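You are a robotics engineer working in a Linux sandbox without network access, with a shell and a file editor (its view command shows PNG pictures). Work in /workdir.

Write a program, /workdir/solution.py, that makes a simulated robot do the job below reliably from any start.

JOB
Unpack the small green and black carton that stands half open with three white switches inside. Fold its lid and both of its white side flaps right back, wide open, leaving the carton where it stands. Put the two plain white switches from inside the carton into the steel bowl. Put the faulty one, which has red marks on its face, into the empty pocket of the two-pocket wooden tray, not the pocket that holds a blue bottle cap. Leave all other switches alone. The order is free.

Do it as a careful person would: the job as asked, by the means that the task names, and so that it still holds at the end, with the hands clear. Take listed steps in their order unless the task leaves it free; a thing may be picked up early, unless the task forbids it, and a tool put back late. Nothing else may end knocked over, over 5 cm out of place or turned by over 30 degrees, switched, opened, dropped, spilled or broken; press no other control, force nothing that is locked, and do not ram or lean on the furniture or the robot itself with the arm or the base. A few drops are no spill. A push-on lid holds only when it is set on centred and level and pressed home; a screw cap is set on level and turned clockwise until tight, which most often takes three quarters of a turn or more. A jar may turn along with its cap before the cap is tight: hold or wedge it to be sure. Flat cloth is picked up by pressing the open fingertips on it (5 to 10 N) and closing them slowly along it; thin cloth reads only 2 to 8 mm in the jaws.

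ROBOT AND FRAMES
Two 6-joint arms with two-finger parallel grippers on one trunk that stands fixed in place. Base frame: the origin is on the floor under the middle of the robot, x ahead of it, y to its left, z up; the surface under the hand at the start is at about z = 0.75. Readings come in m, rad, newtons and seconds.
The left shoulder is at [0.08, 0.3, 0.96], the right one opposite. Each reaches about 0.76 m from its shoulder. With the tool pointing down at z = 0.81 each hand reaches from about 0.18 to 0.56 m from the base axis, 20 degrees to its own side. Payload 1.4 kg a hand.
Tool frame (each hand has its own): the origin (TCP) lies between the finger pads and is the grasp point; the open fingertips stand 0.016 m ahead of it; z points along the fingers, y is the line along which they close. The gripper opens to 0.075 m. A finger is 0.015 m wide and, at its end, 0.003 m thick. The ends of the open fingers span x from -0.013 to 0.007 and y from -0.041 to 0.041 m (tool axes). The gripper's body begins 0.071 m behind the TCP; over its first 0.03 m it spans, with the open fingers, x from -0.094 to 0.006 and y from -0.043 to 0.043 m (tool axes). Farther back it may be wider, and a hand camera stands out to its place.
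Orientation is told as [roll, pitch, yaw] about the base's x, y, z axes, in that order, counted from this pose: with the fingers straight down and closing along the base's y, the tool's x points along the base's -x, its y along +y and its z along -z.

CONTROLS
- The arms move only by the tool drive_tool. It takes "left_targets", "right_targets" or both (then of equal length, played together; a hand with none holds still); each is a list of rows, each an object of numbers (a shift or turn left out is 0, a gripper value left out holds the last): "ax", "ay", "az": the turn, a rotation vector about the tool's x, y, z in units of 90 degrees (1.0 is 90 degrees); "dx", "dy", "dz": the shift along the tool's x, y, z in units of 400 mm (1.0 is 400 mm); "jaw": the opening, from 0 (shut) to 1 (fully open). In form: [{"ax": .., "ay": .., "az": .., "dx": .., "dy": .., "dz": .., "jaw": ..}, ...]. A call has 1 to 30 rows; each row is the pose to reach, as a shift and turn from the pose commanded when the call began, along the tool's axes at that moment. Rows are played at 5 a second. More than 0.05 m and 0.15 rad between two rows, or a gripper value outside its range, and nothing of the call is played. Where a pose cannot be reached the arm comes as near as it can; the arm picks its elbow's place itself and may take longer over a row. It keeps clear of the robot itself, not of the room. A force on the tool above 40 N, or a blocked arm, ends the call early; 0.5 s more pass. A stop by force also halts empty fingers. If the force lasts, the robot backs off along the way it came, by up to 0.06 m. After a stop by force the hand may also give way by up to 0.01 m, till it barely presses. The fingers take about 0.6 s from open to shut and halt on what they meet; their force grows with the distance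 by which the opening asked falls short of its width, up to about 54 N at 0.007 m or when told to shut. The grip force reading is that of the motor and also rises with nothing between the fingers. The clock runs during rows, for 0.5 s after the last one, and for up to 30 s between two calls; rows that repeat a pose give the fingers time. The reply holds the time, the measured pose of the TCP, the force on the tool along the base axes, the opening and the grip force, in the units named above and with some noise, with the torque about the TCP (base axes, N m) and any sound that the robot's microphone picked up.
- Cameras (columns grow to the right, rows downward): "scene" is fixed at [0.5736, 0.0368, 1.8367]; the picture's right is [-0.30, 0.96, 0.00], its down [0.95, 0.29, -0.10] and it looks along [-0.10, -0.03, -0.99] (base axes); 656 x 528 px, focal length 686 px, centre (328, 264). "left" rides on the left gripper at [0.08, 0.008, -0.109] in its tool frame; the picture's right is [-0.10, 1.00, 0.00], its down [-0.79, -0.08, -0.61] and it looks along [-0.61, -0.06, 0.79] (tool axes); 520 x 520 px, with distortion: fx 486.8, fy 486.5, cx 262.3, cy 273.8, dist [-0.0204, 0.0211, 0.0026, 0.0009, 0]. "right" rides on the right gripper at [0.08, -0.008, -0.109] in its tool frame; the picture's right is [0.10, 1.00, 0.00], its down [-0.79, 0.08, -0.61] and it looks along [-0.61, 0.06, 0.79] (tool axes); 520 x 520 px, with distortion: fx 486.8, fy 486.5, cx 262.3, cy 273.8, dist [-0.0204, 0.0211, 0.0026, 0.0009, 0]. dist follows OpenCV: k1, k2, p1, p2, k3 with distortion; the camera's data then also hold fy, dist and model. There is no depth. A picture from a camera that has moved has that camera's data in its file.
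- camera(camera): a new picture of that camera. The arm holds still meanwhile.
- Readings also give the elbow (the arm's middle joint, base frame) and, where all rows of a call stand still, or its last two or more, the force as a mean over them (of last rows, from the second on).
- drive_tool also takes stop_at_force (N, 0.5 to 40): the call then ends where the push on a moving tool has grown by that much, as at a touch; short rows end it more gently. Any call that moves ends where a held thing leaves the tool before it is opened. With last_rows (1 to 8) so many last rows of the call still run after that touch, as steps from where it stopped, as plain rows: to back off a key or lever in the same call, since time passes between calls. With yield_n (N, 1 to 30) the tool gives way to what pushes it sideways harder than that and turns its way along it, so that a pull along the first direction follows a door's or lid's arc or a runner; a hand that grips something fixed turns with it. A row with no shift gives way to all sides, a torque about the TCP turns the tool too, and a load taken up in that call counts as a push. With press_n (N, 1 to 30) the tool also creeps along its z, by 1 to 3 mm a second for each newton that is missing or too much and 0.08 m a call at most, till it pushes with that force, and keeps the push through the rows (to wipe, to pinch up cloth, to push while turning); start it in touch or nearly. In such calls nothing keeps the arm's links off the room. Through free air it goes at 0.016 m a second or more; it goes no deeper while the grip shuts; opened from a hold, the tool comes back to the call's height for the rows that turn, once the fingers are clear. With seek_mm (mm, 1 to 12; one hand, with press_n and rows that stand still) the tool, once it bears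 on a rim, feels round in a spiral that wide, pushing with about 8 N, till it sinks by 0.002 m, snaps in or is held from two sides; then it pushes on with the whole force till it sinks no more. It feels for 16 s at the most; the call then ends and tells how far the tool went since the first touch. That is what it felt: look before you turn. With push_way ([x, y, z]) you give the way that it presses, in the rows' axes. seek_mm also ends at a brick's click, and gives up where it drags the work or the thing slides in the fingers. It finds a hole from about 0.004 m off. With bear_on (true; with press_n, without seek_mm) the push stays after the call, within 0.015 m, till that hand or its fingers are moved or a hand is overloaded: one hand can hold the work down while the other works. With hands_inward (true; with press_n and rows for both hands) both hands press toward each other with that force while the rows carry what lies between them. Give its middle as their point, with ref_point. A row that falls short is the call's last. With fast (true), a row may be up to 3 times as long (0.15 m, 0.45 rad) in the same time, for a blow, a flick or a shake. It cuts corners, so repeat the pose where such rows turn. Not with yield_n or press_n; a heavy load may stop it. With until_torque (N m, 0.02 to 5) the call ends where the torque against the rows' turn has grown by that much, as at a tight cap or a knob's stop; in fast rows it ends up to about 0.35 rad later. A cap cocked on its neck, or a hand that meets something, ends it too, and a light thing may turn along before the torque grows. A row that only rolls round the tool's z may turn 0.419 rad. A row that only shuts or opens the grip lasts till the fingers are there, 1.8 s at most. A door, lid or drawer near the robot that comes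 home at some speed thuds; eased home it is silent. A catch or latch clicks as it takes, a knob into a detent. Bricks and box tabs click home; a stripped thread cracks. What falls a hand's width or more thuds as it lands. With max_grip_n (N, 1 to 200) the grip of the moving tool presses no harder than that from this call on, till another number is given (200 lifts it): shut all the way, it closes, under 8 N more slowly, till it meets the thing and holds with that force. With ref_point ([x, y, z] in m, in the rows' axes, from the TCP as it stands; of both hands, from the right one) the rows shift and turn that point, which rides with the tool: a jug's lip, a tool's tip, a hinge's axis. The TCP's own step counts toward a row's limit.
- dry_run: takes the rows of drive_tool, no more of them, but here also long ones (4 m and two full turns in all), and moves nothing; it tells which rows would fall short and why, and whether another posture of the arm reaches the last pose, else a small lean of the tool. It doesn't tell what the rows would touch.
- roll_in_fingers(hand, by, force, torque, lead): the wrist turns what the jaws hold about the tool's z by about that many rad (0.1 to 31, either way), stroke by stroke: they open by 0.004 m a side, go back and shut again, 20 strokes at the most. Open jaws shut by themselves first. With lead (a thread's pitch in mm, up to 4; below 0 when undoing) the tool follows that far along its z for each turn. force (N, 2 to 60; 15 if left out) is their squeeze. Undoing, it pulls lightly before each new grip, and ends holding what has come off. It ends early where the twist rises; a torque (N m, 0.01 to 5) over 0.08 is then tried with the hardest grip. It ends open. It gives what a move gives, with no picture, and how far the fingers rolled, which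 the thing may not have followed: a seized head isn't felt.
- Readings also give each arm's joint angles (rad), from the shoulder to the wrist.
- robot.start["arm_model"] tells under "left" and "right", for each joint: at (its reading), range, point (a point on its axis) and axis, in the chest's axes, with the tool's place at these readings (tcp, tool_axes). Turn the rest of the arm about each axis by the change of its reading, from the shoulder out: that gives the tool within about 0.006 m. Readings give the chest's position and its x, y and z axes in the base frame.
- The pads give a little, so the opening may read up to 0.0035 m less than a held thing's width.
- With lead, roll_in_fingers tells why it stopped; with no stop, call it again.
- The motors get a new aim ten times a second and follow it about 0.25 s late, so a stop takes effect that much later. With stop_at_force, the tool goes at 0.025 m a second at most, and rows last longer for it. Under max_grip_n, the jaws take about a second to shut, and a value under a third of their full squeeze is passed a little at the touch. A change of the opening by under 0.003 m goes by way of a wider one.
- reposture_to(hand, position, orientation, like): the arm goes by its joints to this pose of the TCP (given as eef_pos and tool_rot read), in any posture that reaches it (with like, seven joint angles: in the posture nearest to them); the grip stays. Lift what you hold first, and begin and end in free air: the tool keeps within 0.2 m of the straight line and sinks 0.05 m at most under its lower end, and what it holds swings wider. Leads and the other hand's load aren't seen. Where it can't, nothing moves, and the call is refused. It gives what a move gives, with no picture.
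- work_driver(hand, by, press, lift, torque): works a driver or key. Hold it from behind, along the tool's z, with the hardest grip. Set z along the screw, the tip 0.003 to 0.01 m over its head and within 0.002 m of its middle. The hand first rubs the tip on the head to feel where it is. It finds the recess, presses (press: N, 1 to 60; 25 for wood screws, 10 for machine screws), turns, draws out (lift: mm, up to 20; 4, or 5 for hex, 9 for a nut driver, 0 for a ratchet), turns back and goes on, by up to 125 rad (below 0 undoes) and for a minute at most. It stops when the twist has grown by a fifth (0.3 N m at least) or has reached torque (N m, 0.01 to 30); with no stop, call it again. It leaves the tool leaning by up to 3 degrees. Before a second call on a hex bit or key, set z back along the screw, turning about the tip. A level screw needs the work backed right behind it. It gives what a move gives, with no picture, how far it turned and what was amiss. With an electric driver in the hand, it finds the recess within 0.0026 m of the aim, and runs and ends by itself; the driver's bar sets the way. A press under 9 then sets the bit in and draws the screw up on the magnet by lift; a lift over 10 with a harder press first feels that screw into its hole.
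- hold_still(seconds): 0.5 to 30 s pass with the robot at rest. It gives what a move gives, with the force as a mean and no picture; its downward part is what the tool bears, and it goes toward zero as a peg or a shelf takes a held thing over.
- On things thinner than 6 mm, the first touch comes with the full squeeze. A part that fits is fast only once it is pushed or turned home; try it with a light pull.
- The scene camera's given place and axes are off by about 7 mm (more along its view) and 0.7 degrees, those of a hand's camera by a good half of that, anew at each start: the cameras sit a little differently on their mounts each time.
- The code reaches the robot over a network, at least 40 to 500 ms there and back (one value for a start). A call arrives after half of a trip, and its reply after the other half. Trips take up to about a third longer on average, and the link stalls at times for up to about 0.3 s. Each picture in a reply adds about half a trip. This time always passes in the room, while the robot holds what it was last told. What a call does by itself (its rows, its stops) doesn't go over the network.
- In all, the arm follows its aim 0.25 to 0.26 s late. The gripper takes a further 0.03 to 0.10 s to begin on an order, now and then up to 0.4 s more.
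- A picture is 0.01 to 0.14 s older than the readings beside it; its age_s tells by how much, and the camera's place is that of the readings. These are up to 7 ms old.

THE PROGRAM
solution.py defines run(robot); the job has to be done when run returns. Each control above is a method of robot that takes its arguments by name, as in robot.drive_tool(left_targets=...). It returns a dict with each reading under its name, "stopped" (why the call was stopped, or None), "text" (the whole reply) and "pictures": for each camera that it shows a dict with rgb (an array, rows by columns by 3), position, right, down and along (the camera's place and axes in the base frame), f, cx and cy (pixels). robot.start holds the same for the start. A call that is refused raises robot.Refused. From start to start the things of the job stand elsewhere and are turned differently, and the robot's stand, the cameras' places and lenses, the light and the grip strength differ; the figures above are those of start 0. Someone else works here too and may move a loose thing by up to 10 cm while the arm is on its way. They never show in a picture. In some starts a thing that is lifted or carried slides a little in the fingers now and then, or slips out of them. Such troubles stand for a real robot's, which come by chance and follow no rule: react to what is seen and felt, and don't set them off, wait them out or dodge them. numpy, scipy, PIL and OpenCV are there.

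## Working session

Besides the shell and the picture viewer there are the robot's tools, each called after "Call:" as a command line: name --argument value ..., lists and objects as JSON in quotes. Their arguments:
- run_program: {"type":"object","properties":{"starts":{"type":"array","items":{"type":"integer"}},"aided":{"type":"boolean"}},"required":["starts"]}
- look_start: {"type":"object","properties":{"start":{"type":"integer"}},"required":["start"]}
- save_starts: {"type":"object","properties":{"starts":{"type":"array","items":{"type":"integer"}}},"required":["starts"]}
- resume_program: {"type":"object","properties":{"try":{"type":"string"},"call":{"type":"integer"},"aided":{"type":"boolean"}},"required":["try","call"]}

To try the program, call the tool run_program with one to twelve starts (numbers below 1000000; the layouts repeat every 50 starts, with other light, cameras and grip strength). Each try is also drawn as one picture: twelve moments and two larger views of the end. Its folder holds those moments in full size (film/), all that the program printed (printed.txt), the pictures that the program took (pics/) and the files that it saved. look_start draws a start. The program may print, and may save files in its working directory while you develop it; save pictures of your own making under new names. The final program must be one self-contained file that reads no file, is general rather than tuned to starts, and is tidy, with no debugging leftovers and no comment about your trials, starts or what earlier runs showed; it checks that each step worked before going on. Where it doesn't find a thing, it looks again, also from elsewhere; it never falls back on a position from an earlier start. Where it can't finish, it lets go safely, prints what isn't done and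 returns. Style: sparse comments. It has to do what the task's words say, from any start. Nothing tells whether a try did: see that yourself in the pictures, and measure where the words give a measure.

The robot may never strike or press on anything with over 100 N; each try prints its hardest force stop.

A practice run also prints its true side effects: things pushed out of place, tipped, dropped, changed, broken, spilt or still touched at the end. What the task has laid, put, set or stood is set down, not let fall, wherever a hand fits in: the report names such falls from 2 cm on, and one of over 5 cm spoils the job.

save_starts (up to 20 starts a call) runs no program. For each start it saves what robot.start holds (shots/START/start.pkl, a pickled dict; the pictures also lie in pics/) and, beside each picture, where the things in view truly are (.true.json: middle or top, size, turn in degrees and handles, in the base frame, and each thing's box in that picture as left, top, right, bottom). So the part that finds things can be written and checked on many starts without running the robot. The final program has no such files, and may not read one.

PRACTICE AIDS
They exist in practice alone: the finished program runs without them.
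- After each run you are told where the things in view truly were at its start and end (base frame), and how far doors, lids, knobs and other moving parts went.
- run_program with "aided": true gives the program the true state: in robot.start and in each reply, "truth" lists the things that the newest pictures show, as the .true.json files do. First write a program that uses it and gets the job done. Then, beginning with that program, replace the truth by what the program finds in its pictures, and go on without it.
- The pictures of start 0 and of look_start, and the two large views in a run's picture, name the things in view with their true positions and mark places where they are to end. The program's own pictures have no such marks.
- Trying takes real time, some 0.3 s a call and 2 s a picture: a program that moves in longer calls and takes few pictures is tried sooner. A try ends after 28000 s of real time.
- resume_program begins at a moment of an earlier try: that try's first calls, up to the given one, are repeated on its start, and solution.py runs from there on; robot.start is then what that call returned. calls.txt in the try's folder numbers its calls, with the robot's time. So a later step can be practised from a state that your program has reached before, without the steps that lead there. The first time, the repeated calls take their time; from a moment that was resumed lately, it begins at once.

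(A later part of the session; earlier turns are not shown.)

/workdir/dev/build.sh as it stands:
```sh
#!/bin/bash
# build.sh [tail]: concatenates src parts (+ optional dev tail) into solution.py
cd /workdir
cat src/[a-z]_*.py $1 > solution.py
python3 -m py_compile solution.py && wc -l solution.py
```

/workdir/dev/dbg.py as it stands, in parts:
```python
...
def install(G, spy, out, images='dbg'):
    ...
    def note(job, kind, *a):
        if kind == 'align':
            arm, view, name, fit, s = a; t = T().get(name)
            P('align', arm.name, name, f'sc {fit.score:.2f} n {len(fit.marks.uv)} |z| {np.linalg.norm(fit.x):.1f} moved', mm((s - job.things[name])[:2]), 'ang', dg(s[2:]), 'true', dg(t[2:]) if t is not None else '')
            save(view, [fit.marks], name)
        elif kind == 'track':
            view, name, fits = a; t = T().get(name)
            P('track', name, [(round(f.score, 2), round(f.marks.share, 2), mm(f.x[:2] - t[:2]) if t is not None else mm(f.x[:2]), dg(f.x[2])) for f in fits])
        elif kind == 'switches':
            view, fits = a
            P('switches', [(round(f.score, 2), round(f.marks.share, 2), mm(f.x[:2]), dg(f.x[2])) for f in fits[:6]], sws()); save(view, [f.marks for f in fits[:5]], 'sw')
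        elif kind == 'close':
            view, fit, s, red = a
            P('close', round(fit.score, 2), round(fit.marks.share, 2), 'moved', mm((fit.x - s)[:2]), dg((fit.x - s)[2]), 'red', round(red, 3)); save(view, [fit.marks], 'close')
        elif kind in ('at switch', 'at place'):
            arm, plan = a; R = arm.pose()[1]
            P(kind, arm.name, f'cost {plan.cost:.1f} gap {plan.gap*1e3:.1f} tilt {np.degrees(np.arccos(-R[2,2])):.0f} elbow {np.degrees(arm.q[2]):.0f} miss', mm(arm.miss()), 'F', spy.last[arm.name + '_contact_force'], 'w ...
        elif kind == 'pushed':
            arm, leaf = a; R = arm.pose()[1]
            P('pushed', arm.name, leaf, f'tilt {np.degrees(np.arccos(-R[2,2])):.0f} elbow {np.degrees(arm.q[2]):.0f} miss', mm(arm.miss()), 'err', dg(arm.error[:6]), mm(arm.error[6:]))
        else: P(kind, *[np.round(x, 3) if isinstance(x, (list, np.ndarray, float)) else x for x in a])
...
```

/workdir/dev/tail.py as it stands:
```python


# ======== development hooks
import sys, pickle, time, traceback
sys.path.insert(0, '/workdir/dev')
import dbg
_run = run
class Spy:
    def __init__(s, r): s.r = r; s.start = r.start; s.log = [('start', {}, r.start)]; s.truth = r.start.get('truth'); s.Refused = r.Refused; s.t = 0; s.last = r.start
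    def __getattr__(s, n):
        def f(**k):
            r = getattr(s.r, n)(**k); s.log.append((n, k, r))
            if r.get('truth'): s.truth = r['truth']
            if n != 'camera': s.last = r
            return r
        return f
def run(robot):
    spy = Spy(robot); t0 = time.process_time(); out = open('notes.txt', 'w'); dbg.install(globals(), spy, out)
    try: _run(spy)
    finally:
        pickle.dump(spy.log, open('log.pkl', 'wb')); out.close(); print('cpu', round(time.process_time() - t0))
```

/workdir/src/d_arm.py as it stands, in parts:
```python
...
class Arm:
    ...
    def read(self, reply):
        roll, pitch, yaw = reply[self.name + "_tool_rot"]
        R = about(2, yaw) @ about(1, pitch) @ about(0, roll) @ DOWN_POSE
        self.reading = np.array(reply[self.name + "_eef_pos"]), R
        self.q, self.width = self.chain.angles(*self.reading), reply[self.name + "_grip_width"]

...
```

```bash
cd /workdir && sed -i "s/out.close(); print('cpu'/print('cpu'/" dev/tail.py && cut -c1-330 runs/012_start0/notes.txt | grep -v "track" ; grep track runs/012_start0/notes.txt | head -12; wc -l src/*
```

```text
[7 t16] align left carton sc 0.86 n 364 |z| 1.8 moved [0.0, 0.1] ang [-0.6, 86.8, 64.2, 65.8] true [-0.0, 86.1, 64.9, 64.9]
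[7 t16] align left carton sc 0.86 n 364 |z| 0.4 moved [0.0, 0.0] ang [-0.6, 86.8, 64.1, 65.8] true [-0.0, 86.1, 64.9, 64.9]
[9 t22] align left carton sc 0.82 n 367 |z| 1.3 moved [0.1, -0.7] ang [-0.6, 87.5, 64.7, 66.1] true [-0.0, 86.1, 64.9, 64.9]
[10 t29] pushed left 4 tilt 20 elbow 82 miss [1.0, 0.2, -0.7] err [0.1, -0.1, -0.0, -1.3, 1.7, -2.2] [-1.1, -8.6, -0.2, -1.7, -2.4, -2.5]
[13 t35] align left carton sc 0.94 n 400 |z| 2.3 moved [0.7, -0.8] ang [-0.5, 88.2, 170.3, 67.4] true [-0.0, 86.1, 173.1, 64.9]
[13 t35] align left carton sc 0.94 n 400 |z| 0.7 moved [0.1, 0.0] ang [-0.5, 88.4, 170.0, 67.5] true [-0.0, 86.1, 173.1, 64.9]
[15 t40] align left carton sc 0.89 n 257 |z| 2.2 moved [-0.5, 1.5] ang [-0.8, 87.0, 173.4, 65.2] true [-0.0, 86.1, 173.1, 64.9]
[17 t46] pushed left 4 tilt 40 elbow 100 miss [-0.8, 0.3, -1.2] err [-0.4, 0.5, 0.2, -1.0, 2.0, -2.7] [2.0, -7.3, -1.1, -1.2, -2.7, -1.7]
[20 t51] align left carton sc 0.94 n 415 |z| 1.6 moved [0.5, -0.8] ang [-0.7, 88.6, 171.8, 67.5] true [-0.3, 86.1, 175.0, 64.9]
[20 t51] align left carton sc 0.93 n 415 |z| 0.3 moved [0.1, -0.1] ang [-0.7, 88.7, 171.6, 67.6] true [-0.3, 86.1, 175.0, 64.9]
[24 t63] align right carton sc 0.82 n 380 |z| 2.5 moved [0.1, 0.1] ang [0.1, 86.8, 172.7, 64.2] true [-0.3, 86.1, 175.0, 64.9]
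[24 t63] align right carton sc 0.83 n 380 |z| 0.4 moved [0.0, 0.0] ang [0.1, 86.7, 172.7, 64.2] true [-0.3, 86.1, 175.0, 64.9]
[26 t69] align right carton sc 0.88 n 228 |z| 1.7 moved [0.8, -1.0] ang [-0.2, 88.6, 172.7, 65.0] true [-0.3, 86.1, 175.0, 64.9]
[27 t75] pushed right 5 tilt 60 elbow 115 miss [-0.2, -1.8, -0.2] err [-0.9, -0.9, -0.1, -1.9, 0.6, 4.0] [-8.5, -9.6, -0.7, -2.1, -1.3, 1.1]
[30 t80] align right carton sc 0.77 n 449 |z| 2.7 moved [-1.4, 1.6] ang [0.1, 87.2, 173.4, 174.7] true [-0.3, 86.1, 175.0, 175.0]
[30 t80] align right carton sc 0.84 n 449 |z| 1.0 moved [-0.4, -0.0] ang [-0.0, 87.3, 173.6, 174.6] true [-0.3, 86.1, 175.0, 175.0]
[34 t92] align left carton sc 0.95 n 411 |z| 1.2 moved [0.0, 0.5] ang [-0.7, 88.5, 171.6, 171.5] true [-0.3, 86.1, 175.0, 175.0]
[34 t92] align left carton sc 0.95 n 411 |z| 0.2 moved [0.1, 0.0] ang [-0.7, 88.4, 171.7, 171.4] true [-0.3, 86.1, 175.0, 175.0]
[36 t96] align left carton sc 0.74 n 156 |z| 2.3 moved [0.8, 0.7] ang [-0.5, 82.5, 171.7, 171.4] true [-0.3, 86.1, 175.0, 175.0]
[40 t106] pushed left 3 tilt 55 elbow 41 miss [-1.7, 0.1, -0.6] err [-0.5, 0.6, 0.5, -0.8, 2.1, -2.6] [1.9, -7.7, -1.3, -1.1, -2.6, -1.9]
[43 t112] align left carton sc 0.92 n 360 |z| 1.9 moved [-1.3, 0.1] ang [-0.6, 170.2, 173.7, 174.4] true [-0.3, 170.0, 175.0, 175.0]
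[43 t112] align left carton sc 0.89 n 360 |z| 0.3 moved [-0.1, 0.0] ang [-0.6, 170.3, 174.1, 174.7] true [-0.3, 170.0, 175.0, 175.0]
[45 t117] switches [(np.float32(0.98), np.float64(1.0), [516.7, -40.7], 0.4), (np.float32(0.95), np.float64(1.0), [517.5, 58.6], 0.2), (np.float32(0.94), np.float64(1.0), [517.1, 9.0], -0.8)] [('red', [0.51, 0.015, 0.76], 180.0, 0), ('pia', [0.511, 0.065, 0.76], 180.0, 0), ('pia', [0.51, -0.035, 0.76], 180.0, 0)]
[45 t117] red [-0.04  -0.02   0.073]
[47 t124] align right carton sc 0.84 n 379 |z| 3.4 moved [-1.8, 0.0] ang [-0.3, 173.9, 173.7, 172.3] true [-0.3, 170.0, 175.0, 175.0]
[47 t124] close 0.92 1.0 moved [-0.5, 0.2] 0.6 red 0.295
[49 t128] align right carton sc 0.81 n 182 |z| 2.0 moved [-0.5, -1.5] ang [-0.7, 171.5, 175.6, 172.3] true [-0.3, 170.0, 175.0, 175.0]
[52 t134] at switch right cost 0.0 gap 8.4 tilt 28 elbow 46 miss [-0.4, 0.3, 0.6] F [0.6, 1.8, -0.3] w 0.0442  
[56 t143] align right tray sc 0.51 n 126 |z| 2.8 moved [-1.1, -7.7] ang [0.1] true [0.0]
[57 t147] at place right cost 0.1 gap 8.4 tilt 28 elbow 89 miss [-0.3, -0.6, -1.0] F [-3.7, -0.4, 1.6] w 0.0261 [0. 0.] [518.4, -256.1, 5.0]
[61 t155] switches [(np.float32(1.0), np.float64(1.0), [516.7, -40.7], 178.4), (np.float32(0.94), np.float64(1.0), [517.6, 58.5], 0.0), (np.float32(0.38), np.float64(1.0), [501.5, -72.7], -2.0)] [('red', [0.515, -0.246, 0.763], -179.0, 0), ('pia', [0.511, 0.065, 0.76], 180.0, 0), ('pia', [0.51, -0.035, 0.76], 180.0, 0)]
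[63 t161] align left carton sc 0.92 n 304 |z| 2.0 moved [-1.0, 0.3] ang [-0.7, 170.7, 175.6, 175.6] true [-0.3, 170.0, 175.0, 175.0]
[63 t161] close 0.87 1.0 moved [-1.3, -0.1] 1.0 red -0.011
[65 t165] align left carton sc 0.82 n 178 |z| 0.8 moved [0.5, 0.1] ang [-0.5, 171.9, 175.6, 175.6] true [-0.3, 170.0, 175.0, 175.0]
[66 t169] at switch left cost 0.7 gap 8.5 tilt 28 elbow 50 miss [-0.2, 0.0, -1.8] F [-5.4, 3.2, 1.1] w 0.0446  
[70 t179] align left bowl sc 0.97 n 58 |z| 2.3 moved [-1.6, 2.2] ang [0.0] true [0.0]
[72 t184] at place left cost 1.8 gap 7.9 tilt 28 elbow 40 miss [-1.1, 0.5, 1.0] F [-6.7, 0.1, 1.0] w 0.0253 [0. 0.] [637.5, 294.0, 12.8]
[76 t193] switches [(np.float32(0.96), np.float64(1.0), [517.6, 58.5], 0.3), (np.float32(0.38), np.float64(1.0), [518.4, 90.8], -2.4), (np.float32(0.23), np.float64(1.0), [530.2, 10.7], 90.1)] [('red', [0.515, -0.246, 0.763], -179.0, 0), ('pia', [0.511, 0.065, 0.76], 180.0, 0), ('pia', [0.633, 0.3, 0.765], -170.0, 0)]
[78 t199] align left carton sc 0.85 n 232 |z| 2.3 moved [-0.7, -0.7] ang [-0.5, 171.9, 175.0, 175.6] true [-0.3, 170.0, 175.0, 175.0]
[78 t199] close 0.88 1.0 moved [-1.3, 1.3] -0.9 red -0.016
[80 t202] align left carton sc 0.87 n 178 |z| 1.0 moved [-0.9, -0.5] ang [-0.5, 172.0, 175.3, 175.6] true [-0.3, 170.0, 175.0, 175.0]
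[81 t206] at switch left cost 0.7 gap 8.2 tilt 29 elbow 66 miss [-0.1, -0.1, -1.9] F [-1.9, 2.1, 1.0] w 0.0438  
[85 t216] align left bowl sc 0.87 n 48 |z| 1.6 moved [0.0, 3.6] ang [0.0] true [0.0]
[86 t221] at place left cost 10.4 gap 6.1 tilt 28 elbow 34 miss [1.0, -2.0, -0.2] F [-5.7, 0.3, 0.7] w 0.0258 [0. 0.] [645.9, 253.8, 19.2]
[90 t230] >>> Done.
[5 t10] track carton [(np.float32(0.62), np.float64(0.71), [5.5, -5.6], -0.3)]
[5 t10] track tray [(np.float32(0.9), np.float64(1.0), [5.5, -3.5], -0.4)]
[5 t10] track bowl [(np.float32(1.0), np.float64(1.0), [7.1, -8.9], 0.0)]
[5 t10] track cup [(np.float32(0.8), np.float64(1.0), [9.1, -7.1], 0.0)]
[22 t57] track carton [(np.float32(0.44), np.float64(0.73), [7.8, -7.0], -0.1), (np.float32(0.43), np.float64(0.73), [7.8, -7.1], -0.1)]
[22 t57] track tray [(np.float32(0.87), np.float64(1.0), [5.5, -3.5], -0.4)]
[22 t57] track bowl [(np.float32(1.0), np.float64(1.0), [7.1, -8.9], 0.0)]
[22 t57] track cup [(np.float32(0.75), np.float64(1.0), [9.0, -6.9], 0.0)]
[32 t86] track carton [(np.float32(0.57), np.float64(0.75), [6.8, -7.2], -0.5)]
[32 t86] track tray [(np.float32(0.9), np.float64(1.0), [5.5, -3.5], -0.4)]
[32 t86] track bowl [(np.float32(1.0), np.float64(1.0), [7.1, -8.9], 0.0)]
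[32 t86] track cup [(np.float32(0.85), np.float64(1.0), [8.9, -7.0], 0.0)]
   66 src/a_head.py
  127 src/b_models.py
  283 src/c_view.py
  151 src/d_arm.py
  206 src/e_plan.py
  373 src/f_job.py
 1206 total
```

View /workdir/runs/012_start0/film.png

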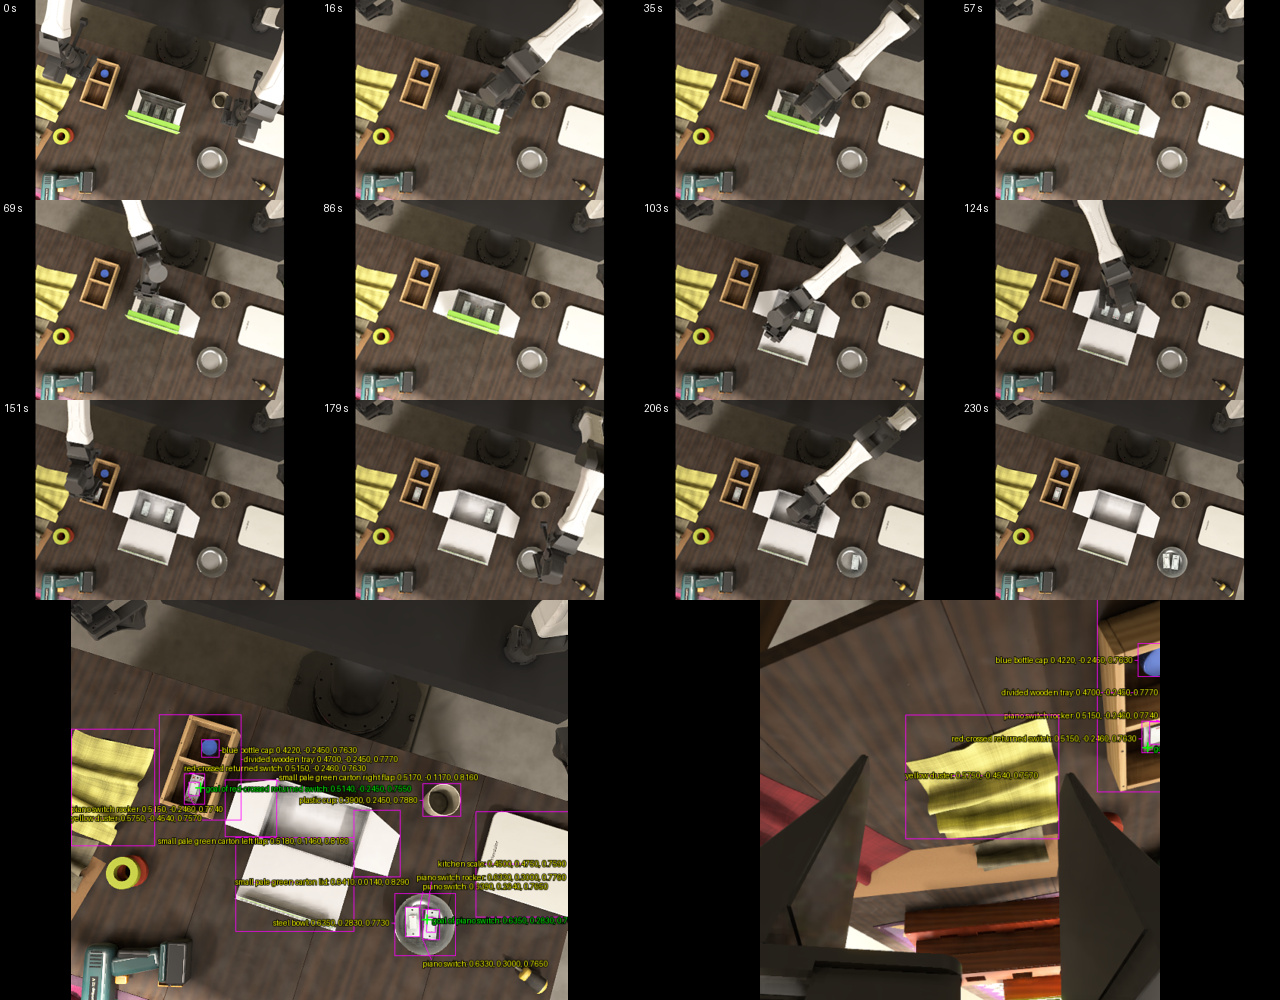

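```bash
cd /workdir && python3 - <<'E'
s=open('dev/dbg.py').read()
s=s.replace("round(f.score, 2), round(f.marks.share, 2)","round(float(f.score), 2), round(float(f.marks.share), 2)")
open('dev/dbg.py','w').write(s)
E
dev/build.sh dev/tail.py
```

```text
1227 solution.py
```

Call:
run_program --starts '[3,8,21,1,23,39]' --aided true

```text
start 3: the program ran to its end; ended at 302 s after 118 calls; force stops 0; side effects: none; picture: runs/013_start3/film.png
truly, at the start (base frame, m): small pale green carton lid middle [0.683, -0.07, 0.885], turned to 86.1 degrees (shut 0.0, open 170.0); small pale green carton left flap middle [0.634, 0.015, 0.842], turned to 64.9 degrees (shut 0.0, open 175.0); small pale green carton right flap middle [0.634, -0.155, 0.842], turned to 64.9 degrees (shut 0.0, open 175.0); red-crossed returned switch middle [0.627, -0.07, 0.76], turned 180.0 degrees; divided wooden tray near part top [0.631, -0.33, 0.755], turned -180.0 degrees; piano switch middle [0.627, -0.02, 0.76], turned 180.0 degrees; steel bowl middle [0.66, 0.174, 0.773], turned 94.0 degrees; piano switch middle [0.627, -0.12, 0.76], turned 180.0 degrees; blue bottle cap middle [0.539, -0.33, 0.763], turned -180.0 degrees; plastic cup middle [0.507, 0.16, 0.788], turned -180.0 degrees; divided wooden tray middle [0.587, -0.33, 0.777], turned -180.0 degrees; kitchen scale middle [0.567, 0.39, 0.759], turned 180.0 degrees; kitchen scale tare button middle [0.512, 0.476, 0.769], slid to -0.0 (shut 0.0, open 0.002); piano switch rocker middle [0.627, -0.12, 0.771], turned to 0.0 degrees (shut 0.0, open 10.0); yellow duster middle [0.625, -0.504, 0.757], its own corners [[0.731, -0.428, 0.751], [0.51, -0.41, 0.753], [0.519, -0.586, 0.751], [0.703, -0.604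, 0.751]], 67% lying open; small pale green carton middle [0.627, -0.07, 0.782], turned -90.0 degrees
truly, at the end (base frame, m): small pale green carton lid middle [0.758, -0.07, 0.829], turned to 170.0 degrees (shut 0.0, open 170.0); small pale green carton left flap middle [0.633, 0.061, 0.816], turned to 175.0 degrees (shut 0.0, open 175.0); small pale green carton right flap middle [0.634, -0.202, 0.816], turned to 175.0 degrees (shut 0.0, open 175.0); red-crossed returned switch middle [0.637, -0.332, 0.763], turned -178.0 degrees; divided wooden tray near part top [0.631, -0.33, 0.755], turned 180.0 degrees; piano switch middle [0.672, 0.191, 0.765], turned 147.0 degrees; steel bowl middle [0.66, 0.174, 0.773], turned 94.0 degrees; piano switch middle [0.648, 0.159, 0.765], turned 142.0 degrees; kitchen scale tare button middle [0.512, 0.476, 0.769], slid to -0.0 (shut 0.0, open 0.002); blue bottle cap middle [0.539, -0.33, 0.763], turned 180.0 degrees; kitchen scale middle [0.567, 0.39, 0.759], turned 180.0 degrees; divided wooden tray middle [0.587, -0.33, 0.777], turned 180.0 degrees; plastic cup middle [0.507, 0.16, 0.788], turned -180.0 degrees; piano switch rocker middle [0.637, -0.332, 0.774], turned to 0.0 degrees (shut 0.0, open 10.0); yellow duster middle [0.625, -0.504, 0.757], its own corners [[0.731, -0.428, 0.751], [0.51, -0.41, 0.753], [0.519, -0.586, 0.751], [0.703, -0.604, 0.751]], 67% lying open
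truly, parts that move: small pale green carton lid turns from 0 (shut) to 170 (open) degrees: 86.1 at the start, 86.1 to 170 on the way, 170 at the end; small pale green carton left flap turns from 0 (shut) to 175 (open) degrees: 64.9 at the start, 64.9 to 175 on the way, 175 at the end; small pale green carton right flap turns from 0 (shut) to 175 (open) degrees: 64.9 at the start, 64.9 to 175 on the way, 175 at the end; kitchen scale tare button slides from 0 (shut) to 2 (open) mm: -0 at the start, -0 to -0 on the way, -0 at the end; piano switch rocker turns from 0 (shut) to 10 (open) degrees: 0 at the start, 0 to 0 on the way, 0 at the end; piano switch rocker turns from 0 (shut) to 10 (open) degrees: 0 at the start, 0 to 0 on the way, 0 at the end; piano switch rocker turns from 0 (shut) to 10 (open) degrees: 0 at the start, 0 to 0 on the way, 0 at the end; piano switch rocker turns from 0 (shut) to 10 (open) degrees: 0 at the start, 0 to 0 on the way, 0 at the end
Done.
cpu 28

start 8: the program ran to its end; ended at 225 s after 84 calls; force stops 0; side effects: ready switch is still touched; piano switch was let fall 2 cm into its place; picture: runs/013_start8/film.png
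truly, at the start (base frame, m): small pale green carton lid middle [0.683, -0.02, 0.885], turned to 86.1 degrees (shut 0.0, open 170.0); small pale green carton left flap middle [0.634, 0.065, 0.842], turned to 64.9 degrees (shut 0.0, open 175.0); small pale green carton right flap middle [0.634, -0.105, 0.842], turned to 64.9 degrees (shut 0.0, open 175.0); red-crossed returned switch middle [0.627, -0.02, 0.76], turned 180.0 degrees; divided wooden tray near part top [0.631, -0.28, 0.755], turned -180.0 degrees; piano switch middle [0.627, 0.03, 0.76], turned 180.0 degrees; steel bowl middle [0.779, 0.209, 0.773], turned 59.0 degrees; piano switch middle [0.627, -0.07, 0.76], turned 180.0 degrees; plastic cup middle [0.507, 0.21, 0.788], turned -180.0 degrees; blue bottle cap middle [0.539, -0.28, 0.763], turned -180.0 degrees; divided wooden tray middle [0.587, -0.28, 0.777], turned -180.0 degrees; kitchen scale middle [0.567, 0.44, 0.759], turned 180.0 degrees; kitchen scale tare button middle [0.512, 0.526, 0.769], slid to -0.0 (shut 0.0, open 0.002); yellow duster middle [0.625, -0.454, 0.757], its own corners [[0.731, -0.378, 0.751], [0.51, -0.36, 0.753], [0.519, -0.536, 0.751], [0.703, -0.554, 0.751]], 67% lying open; piano switch rocker middle [0.627, -0.07, 0.771], turned to 0.0 degrees (shut 0.0, open 10.0); piano switch rocker middle [0.627, 0.03, 0.771], turned to 0.0 degrees (shut 0.0, open 10.0)
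truly, at the end (base frame, m): small pale green carton lid middle [0.759, -0.021, 0.829], turned to 170.0 degrees (shut 0.0, open 170.0); small pale green carton left flap middle [0.637, 0.112, 0.816], turned to 175.0 degrees (shut 0.0, open 175.0); small pale green carton right flap middle [0.633, -0.151, 0.817], turned to 172.9 degrees (shut 0.0, open 175.0); red-crossed returned switch middle [0.633, -0.293, 0.763], turned 144.0 degrees; divided wooden tray near part top [0.631, -0.28, 0.755], turned -180.0 degrees; piano switch middle [0.771, 0.19, 0.765], turned 127.0 degrees; steel bowl middle [0.777, 0.204, 0.773], turned 56.0 degrees; piano switch middle [0.264, 0.398, 0.989], turned -160.0 degrees; kitchen scale tare button middle [0.512, 0.526, 0.769], slid to -0.0 (shut 0.0, open 0.002); plastic cup middle [0.507, 0.21, 0.788], turned -180.0 degrees; blue bottle cap middle [0.539, -0.28, 0.763], turned -180.0 degrees; kitchen scale middle [0.567, 0.44, 0.759], turned 180.0 degrees; divided wooden tray middle [0.587, -0.28, 0.777], turned -180.0 degrees; yellow duster middle [0.625, -0.454, 0.757], its own corners [[0.731, -0.378, 0.751], [0.51, -0.36, 0.753], [0.519, -0.536, 0.751], [0.703, -0.554, 0.751]], 67% lying open; piano switch rocker middle [0.633, -0.293, 0.774], turned to 0.0 degrees (shut 0.0, open 10.0)
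truly, parts that move: small pale green carton lid turns from 0 (shut) to 170 (open) degrees: 86.1 at the start, 86.1 to 170 on the way, 170 at the end; small pale green carton left flap turns from 0 (shut) to 175 (open) degrees: 64.9 at the start, 64.9 to 175 on the way, 175 at the end; small pale green carton right flap turns from 0 (shut) to 175 (open) degrees: 64.9 at the start, 64.9 to 172.9 on the way, 172.9 at the end; kitchen scale tare button slides from 0 (shut) to 2 (open) mm: -0 at the start, -0 to -0 on the way, -0 at the end; piano switch rocker turns from 0 (shut) to 10 (open) degrees: 0 at the start, 0 to 0 on the way, 0 at the end; piano switch rocker turns from 0 (shut) to 10 (open) degrees: 0 at the start, 0 to 0 on the way, 0 at the end; piano switch rocker turns from 0 (shut) to 10 (open) degrees: 0 at the start, 0 to 0 on the way, 0 at the end; piano switch rocker turns from 0 (shut) to 10 (open) degrees: 0 at the start, 0 to 0 on the way, 0 at the end
Looking again: no safe way to put the switch down at the bowl
Looking again: no safe way to put the switch down at the bowl
Looking again: no safe way to put the switch down at the bowl
Looking again: no safe way to put the switch down at the bowl
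cpu 26

start 21: the program ran to its end; ended at 252 s after 87 calls; force stops 0; side effects: none; picture: runs/013_start21/film.png
truly, at the start (base frame, m): small pale green carton lid middle [0.566, 0.03, 0.885], turned to 86.1 degrees (shut 0.0, open 170.0); small pale green carton left flap middle [0.517, 0.115, 0.842], turned to 64.9 degrees (shut 0.0, open 175.0); small pale green carton right flap middle [0.517, -0.055, 0.842], turned to 64.9 degrees (shut 0.0, open 175.0); red-crossed returned switch middle [0.51, 0.03, 0.76], turned 180.0 degrees; divided wooden tray near part top [0.514, -0.23, 0.755], turned -180.0 degrees; piano switch middle [0.51, 0.08, 0.76], turned 180.0 degrees; steel bowl middle [0.517, 0.229, 0.773], turned -165.0 degrees; piano switch middle [0.51, -0.02, 0.76], turned 180.0 degrees; plastic cup middle [0.39, 0.26, 0.788], turned -180.0 degrees; blue bottle cap middle [0.422, -0.23, 0.763], turned -180.0 degrees; divided wooden tray middle [0.47, -0.23, 0.777], turned -180.0 degrees; kitchen scale middle [0.45, 0.49, 0.759], turned -180.0 degrees; yellow duster middle [0.575, -0.454, 0.757], its own corners [[0.681, -0.378, 0.751], [0.46, -0.36, 0.753], [0.469, -0.536, 0.751], [0.653, -0.554, 0.751]], 67% lying open; piano switch rocker middle [0.51, 0.08, 0.771], turned to 0.0 degrees (shut 0.0, open 10.0); piano switch rocker middle [0.51, 0.03, 0.771], turned to 0.0 degrees (shut 0.0, open 10.0); small pale green carton middle [0.51, 0.03, 0.782], turned -90.0 degrees
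truly, at the end (base frame, m): small pale green carton lid middle [0.64, 0.01, 0.829], turned to 170.0 degrees (shut 0.0, open 170.0); small pale green carton left flap middle [0.521, 0.146, 0.816], turned to 174.1 degrees (shut 0.0, open 175.0); small pale green carton right flap middle [0.512, -0.117, 0.816], turned to 175.0 degrees (shut 0.0, open 175.0); red-crossed returned switch middle [0.515, -0.229, 0.763], turned -180.0 degrees; divided wooden tray near part top [0.514, -0.23, 0.755], turned -180.0 degrees; piano switch middle [0.521, 0.249, 0.765], turned 173.0 degrees; steel bowl middle [0.517, 0.228, 0.773], turned -165.0 degrees; piano switch middle [0.525, 0.212, 0.769], turned 97.0 degrees; plastic cup middle [0.39, 0.26, 0.788], turned -180.0 degrees; kitchen scale middle [0.45, 0.49, 0.759], turned -180.0 degrees; blue bottle cap middle [0.422, -0.23, 0.763], turned -180.0 degrees; divided wooden tray middle [0.47, -0.23, 0.777], turned -180.0 degrees; piano switch rocker middle [0.521, 0.249, 0.776], turned to -0.0 degrees (shut 0.0, open 10.0); piano switch rocker middle [0.515, -0.229, 0.774], turned to 0.0 degrees (shut 0.0, open 10.0); piano switch rocker middle [0.524, 0.211, 0.779], turned to -0.0 degrees (shut 0.0, open 10.0); yellow duster middle [0.575, -0.454, 0.757], its own corners [[0.681, -0.378, 0.751], [0.46, -0.36, 0.753], [0.469, -0.536, 0.751], [0.653, -0.554, 0.751]], 67% lying open
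truly, parts that move: small pale green carton lid turns from 0 (shut) to 170 (open) degrees: 86.1 at the start, 86.1 to 170 on the way, 170 at the end; small pale green carton left flap turns from 0 (shut) to 175 (open) degrees: 64.9 at the start, 64.9 to 175 on the way, 174.1 at the end; small pale green carton right flap turns from 0 (shut) to 175 (open) degrees: 64.9 at the start, 64.9 to 175 on the way, 175 at the end; piano switch rocker turns from 0 (shut) to 10 (open) degrees: 0 at the start, 0 to 0 on the way, 0 at the end; piano switch rocker turns from 0 (shut) to 10 (open) degrees: 0 at the start, 0 to 0 on the way, 0 at the end; piano switch rocker turns from 0 (shut) to 10 (open) degrees: 0 at the start, 0 to 0 on the way, 0 at the end; piano switch rocker turns from 0 (shut) to 10 (open) degrees: 0 at the start, 0 to 0 on the way, 0 at the end; piano switch rocker turns from 0 (shut) to 10 (open) degrees: -0 at the start, -0 to -0 on the way, -0 at the end
Done.
cpu 27

start 1: the program ran to its end; ended at 241 s after 80 calls; force stops 0; side effects: none; picture: runs/013_start1/film.png
truly, at the start (base frame, m): small pale green carton lid middle [0.587, -0.07, 0.885], turned to 86.1 degrees (shut 0.0, open 170.0); small pale green carton left flap middle [0.538, 0.015, 0.842], turned to 64.9 degrees (shut 0.0, open 175.0); small pale green carton right flap middle [0.538, -0.155, 0.842], turned to 64.9 degrees (shut 0.0, open 175.0); red-crossed returned switch middle [0.531, -0.07, 0.76], turned 180.0 degrees; divided wooden tray near part top [0.535, -0.33, 0.755], turned -180.0 degrees; piano switch middle [0.531, -0.02, 0.76], turned 180.0 degrees; steel bowl middle [0.653, 0.239, 0.773], turned -112.0 degrees; piano switch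 middle [0.531, -0.12, 0.76], turned 180.0 degrees; blue bottle cap middle [0.443, -0.33, 0.763], turned -180.0 degrees; divided wooden tray middle [0.491, -0.33, 0.777], turned -180.0 degrees; kitchen scale middle [0.471, 0.39, 0.759], turned 180.0 degrees; plastic cup middle [0.411, 0.16, 0.788], turned -180.0 degrees; kitchen scale tare button middle [0.416, 0.476, 0.769], slid to -0.0 (shut 0.0, open 0.002); piano switch rocker middle [0.531, -0.12, 0.771], turned to 0.0 degrees (shut 0.0, open 10.0); piano switch rocker middle [0.531, -0.07, 0.771], turned to 0.0 degrees (shut 0.0, open 10.0); small pale green carton middle [0.531, -0.07, 0.782], turned -90.0 degrees
truly, at the end (base frame, m): small pale green carton lid middle [0.662, -0.07, 0.829], turned to 170.0 degrees (shut 0.0, open 170.0); small pale green carton left flap middle [0.538, 0.061, 0.816], turned to 175.0 degrees (shut 0.0, open 175.0); small pale green carton right flap middle [0.538, -0.201, 0.816], turned to 174.5 degrees (shut 0.0, open 175.0); red-crossed returned switch middle [0.536, -0.331, 0.763], turned 180.0 degrees; divided wooden tray near part top [0.535, -0.33, 0.755], turned 180.0 degrees; piano switch middle [0.64, 0.226, 0.765], turned 131.0 degrees; steel bowl middle [0.653, 0.239, 0.773], turned -112.0 degrees; piano switch middle [0.661, 0.262, 0.768], turned 155.0 degrees; kitchen scale tare button middle [0.416, 0.476, 0.769], slid to -0.0 (shut 0.0, open 0.002); blue bottle cap middle [0.444, -0.33, 0.763], turned -180.0 degrees; kitchen scale middle [0.471, 0.39, 0.759], turned 180.0 degrees; divided wooden tray middle [0.491, -0.33, 0.777], turned 180.0 degrees; plastic cup middle [0.411, 0.16, 0.788], turned -180.0 degrees; piano switch rocker middle [0.536, -0.331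, 0.774], turned to 0.0 degrees (shut 0.0, open 10.0); yellow duster middle [0.625, -0.504, 0.757], its own corners [[0.731, -0.428, 0.751], [0.51, -0.41, 0.753], [0.519, -0.586, 0.751], [0.703, -0.604, 0.751]], 67% lying open
truly, parts that move: small pale green carton lid turns from 0 (shut) to 170 (open) degrees: 86.1 at the start, 86.1 to 170 on the way, 170 at the end; small pale green carton left flap turns from 0 (shut) to 175 (open) degrees: 64.9 at the start, 64.9 to 175 on the way, 175 at the end; small pale green carton right flap turns from 0 (shut) to 175 (open) degrees: 64.9 at the start, 64.9 to 174.5 on the way, 174.5 at the end; kitchen scale tare button slides from 0 (shut) to 2 (open) mm: -0 at the start, -0 to -0 on the way, -0 at the end; piano switch rocker turns from 0 (shut) to 10 (open) degrees: 0 at the start, 0 to 0 on the way, 0 at the end; piano switch rocker turns from 0 (shut) to 10 (open) degrees: 0 at the start, 0 to 0 on the way, 0 at the end; piano switch rocker turns from 0 (shut) to 10 (open) degrees: 0 at the start, 0 to 0 on the way, 0 at the end; piano switch rocker turns from 0 (shut) to 10 (open) degrees: 0 at the start, 0 to 0 on the way, 0 at the end
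Done.
cpu 24

start 23: the program ran to its end; ended at 281 s after 90 calls; force stops 0; side effects: none; picture: runs/013_start23/film.png
truly, at the start (base frame, m): small pale green carton lid middle [0.671, -0.02, 0.885], turned to 86.1 degrees (shut 0.0, open 170.0); small pale green carton left flap middle [0.622, 0.065, 0.842], turned to 64.9 degrees (shut 0.0, open 175.0); small pale green carton right flap middle [0.622, -0.105, 0.842], turned to 64.9 degrees (shut 0.0, open 175.0); red-crossed returned switch middle [0.615, -0.02, 0.76], turned 180.0 degrees; divided wooden tray near part top [0.619, -0.28, 0.755], turned -180.0 degrees; piano switch middle [0.615, 0.03, 0.76], turned 180.0 degrees; steel bowl middle [0.752, 0.178, 0.773], turned 113.0 degrees; piano switch middle [0.615, -0.07, 0.76], turned 180.0 degrees; plastic cup middle [0.495, 0.21, 0.788], turned -180.0 degrees; blue bottle cap middle [0.527, -0.28, 0.763], turned -180.0 degrees; divided wooden tray middle [0.575, -0.28, 0.777], turned -180.0 degrees; kitchen scale middle [0.555, 0.44, 0.759], turned 180.0 degrees; yellow duster middle [0.625, -0.454, 0.757], its own corners [[0.731, -0.378, 0.751], [0.51, -0.36, 0.753], [0.519, -0.536, 0.751], [0.703, -0.554, 0.751]], 67% lying open; piano switch rocker middle [0.615, -0.07, 0.771], turned to 0.0 degrees (shut 0.0, open 10.0); piano switch rocker middle [0.615, 0.03, 0.771], turned to 0.0 degrees (shut 0.0, open 10.0); piano switch rocker middle [0.615, -0.02, 0.771], turned to 0.0 degrees (shut 0.0, open 10.0)
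truly, at the end (base frame, m): small pale green carton lid middle [0.746, -0.02, 0.829], turned to 170.0 degrees (shut 0.0, open 170.0); small pale green carton left flap middle [0.622, 0.111, 0.816], turned to 175.0 degrees (shut 0.0, open 175.0); small pale green carton right flap middle [0.622, -0.151, 0.816], turned to 174.9 degrees (shut 0.0, open 175.0); red-crossed returned switch middle [0.618, -0.28, 0.763], turned 180.0 degrees; divided wooden tray near part top [0.619, -0.28, 0.755], turned 180.0 degrees; piano switch middle [0.749, 0.201, 0.765], turned -173.0 degrees; steel bowl middle [0.752, 0.18, 0.773], turned 111.0 degrees; piano switch middle [0.746, 0.168, 0.767], turned 164.0 degrees; kitchen scale tare button middle [0.5, 0.526, 0.769], slid to -0.0 (shut 0.0, open 0.002); blue bottle cap middle [0.527, -0.28, 0.763], turned 180.0 degrees; plastic cup middle [0.495, 0.21, 0.788], turned -180.0 degrees; kitchen scale middle [0.555, 0.44, 0.759], turned 180.0 degrees; divided wooden tray middle [0.575, -0.28, 0.777], turned 180.0 degrees; piano switch rocker middle [0.618, -0.28, 0.774], turned to 0.0 degrees (shut 0.0, open 10.0); yellow duster middle [0.625, -0.454, 0.757], its own corners [[0.731, -0.378, 0.751], [0.51, -0.36, 0.753], [0.519, -0.536, 0.751], [0.703, -0.554, 0.751]], 67% lying open
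truly, parts that move: small pale green carton lid turns from 0 (shut) to 170 (open) degrees: 86.1 at the start, 86.1 to 170 on the way, 170 at the end; small pale green carton left flap turns from 0 (shut) to 175 (open) degrees: 64.9 at the start, 64.9 to 175 on the way, 175 at the end; small pale green carton right flap turns from 0 (shut) to 175 (open) degrees: 64.9 at the start, 64.9 to 174.9 on the way, 174.9 at the end; piano switch rocker turns from 0 (shut) to 10 (open) degrees: 0 at the start, 0 to 0 on the way, 0 at the end; piano switch rocker turns from 0 (shut) to 10 (open) degrees: 0 at the start, 0 to 0 on the way, 0 at the end; piano switch rocker turns from 0 (shut) to 10 (open) degrees: 0 at the start, 0 to 0 on the way, 0 at the end; kitchen scale tare button slides from 0 (shut) to 2 (open) mm: -0 at the start, -0 to -0 on the way, -0 at the end; piano switch rocker turns from 0 (shut) to 10 (open) degrees: -0 at the start, -0 to -0 on the way, -0 at the end
Looking again: the tray isn't where it was
Done.
cpu 26

start 39: the program ran to its end; ended at 216 s after 86 calls; force stops 0; side effects: none; picture: runs/013_start39/film.png
truly, at the start (base frame, m): small pale green carton lid middle [0.64, 0.03, 0.885], turned to 86.1 degrees (shut 0.0, open 170.0); small pale green carton left flap middle [0.591, 0.115, 0.842], turned to 64.9 degrees (shut 0.0, open 175.0); small pale green carton right flap middle [0.591, -0.055, 0.842], turned to 64.9 degrees (shut 0.0, open 175.0); red-crossed returned switch middle [0.584, 0.03, 0.76], turned 180.0 degrees; divided wooden tray near part top [0.588, -0.23, 0.755], turned -180.0 degrees; piano switch middle [0.584, 0.08, 0.76], turned 180.0 degrees; steel bowl middle [0.603,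 0.225, 0.773], turned 174.0 degrees; piano switch middle [0.584, -0.02, 0.76], turned 180.0 degrees; plastic cup middle [0.464, 0.26, 0.788], turned -180.0 degrees; blue bottle cap middle [0.496, -0.23, 0.763], turned -180.0 degrees; divided wooden tray middle [0.544, -0.23, 0.777], turned -180.0 degrees; yellow duster middle [0.575, -0.404, 0.757], its own corners [[0.681, -0.328, 0.751], [0.46, -0.31, 0.753], [0.469, -0.486, 0.751], [0.653, -0.504, 0.751]], 67% lying open; kitchen scale middle [0.524, 0.49, 0.759], turned 180.0 degrees; piano switch rocker middle [0.584, 0.08, 0.771], turned to 0.0 degrees (shut 0.0, open 10.0); yellow insulating tape middle [0.722, -0.275, 0.777], turned -180.0 degrees; red insulating tape middle [0.715, -0.266, 0.759], turned -180.0 degrees
truly, at the end (base frame, m): small pale green carton lid middle [0.717, 0.012, 0.829], turned to 170.0 degrees (shut 0.0, open 170.0); small pale green carton left flap middle [0.595, 0.146, 0.816], turned to 174.5 degrees (shut 0.0, open 175.0); small pale green carton right flap middle [0.591, -0.117, 0.816], turned to 175.0 degrees (shut 0.0, open 175.0); red-crossed returned switch middle [0.594, -0.232, 0.763], turned -178.0 degrees; divided wooden tray near part top [0.588, -0.23, 0.755], turned 180.0 degrees; piano switch middle [0.618, 0.237, 0.765], turned 132.0 degrees; steel bowl middle [0.603, 0.224, 0.773], turned 173.0 degrees; piano switch middle [0.587, 0.229, 0.767], turned 116.0 degrees; plastic cup middle [0.464, 0.26, 0.788], turned -180.0 degrees; kitchen scale middle [0.524, 0.49, 0.759], turned 180.0 degrees; blue bottle cap middle [0.496, -0.23, 0.763], turned 180.0 degrees; yellow duster middle [0.575, -0.404, 0.757], its own corners [[0.681, -0.328, 0.751], [0.46,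 -0.31, 0.753], [0.469, -0.486, 0.751], [0.653, -0.504, 0.751]], 67% lying open; divided wooden tray middle [0.544, -0.23, 0.777], turned 180.0 degrees; piano switch rocker middle [0.585, 0.229, 0.778], turned to 0.0 degrees (shut 0.0, open 10.0); piano switch rocker middle [0.594, -0.232, 0.774], turned to 0.0 degrees (shut 0.0, open 10.0); piano switch rocker middle [0.618, 0.237, 0.776], turned to 0.0 degrees (shut 0.0, open 10.0)
truly, parts that move: small pale green carton lid turns from 0 (shut) to 170 (open) degrees: 86.1 at the start, 86.1 to 170 on the way, 170 at the end; small pale green carton left flap turns from 0 (shut) to 175 (open) degrees: 64.9 at the start, 64.9 to 175 on the way, 174.5 at the end; small pale green carton right flap turns from 0 (shut) to 175 (open) degrees: 64.9 at the start, 64.9 to 175 on the way, 175 at the end; piano switch rocker turns from 0 (shut) to 10 (open) degrees: 0 at the start, 0 to 0 on the way, 0 at the end; piano switch rocker turns from 0 (shut) to 10 (open) degrees: 0 at the start, 0 to 0 on the way, 0 at the end; piano switch rocker turns from 0 (shut) to 10 (open) degrees: 0 at the start, 0 to 0 on the way, 0 at the end; piano switch rocker turns from 0 (shut) to 10 (open) degrees: 0 at the start, 0 to 0 on the way, 0 at the end; piano switch rocker turns from 0 (shut) to 10 (open) degrees: -0 at the start, -0 to -0 on the way, -0 at the end
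Done.
cpu 24
```

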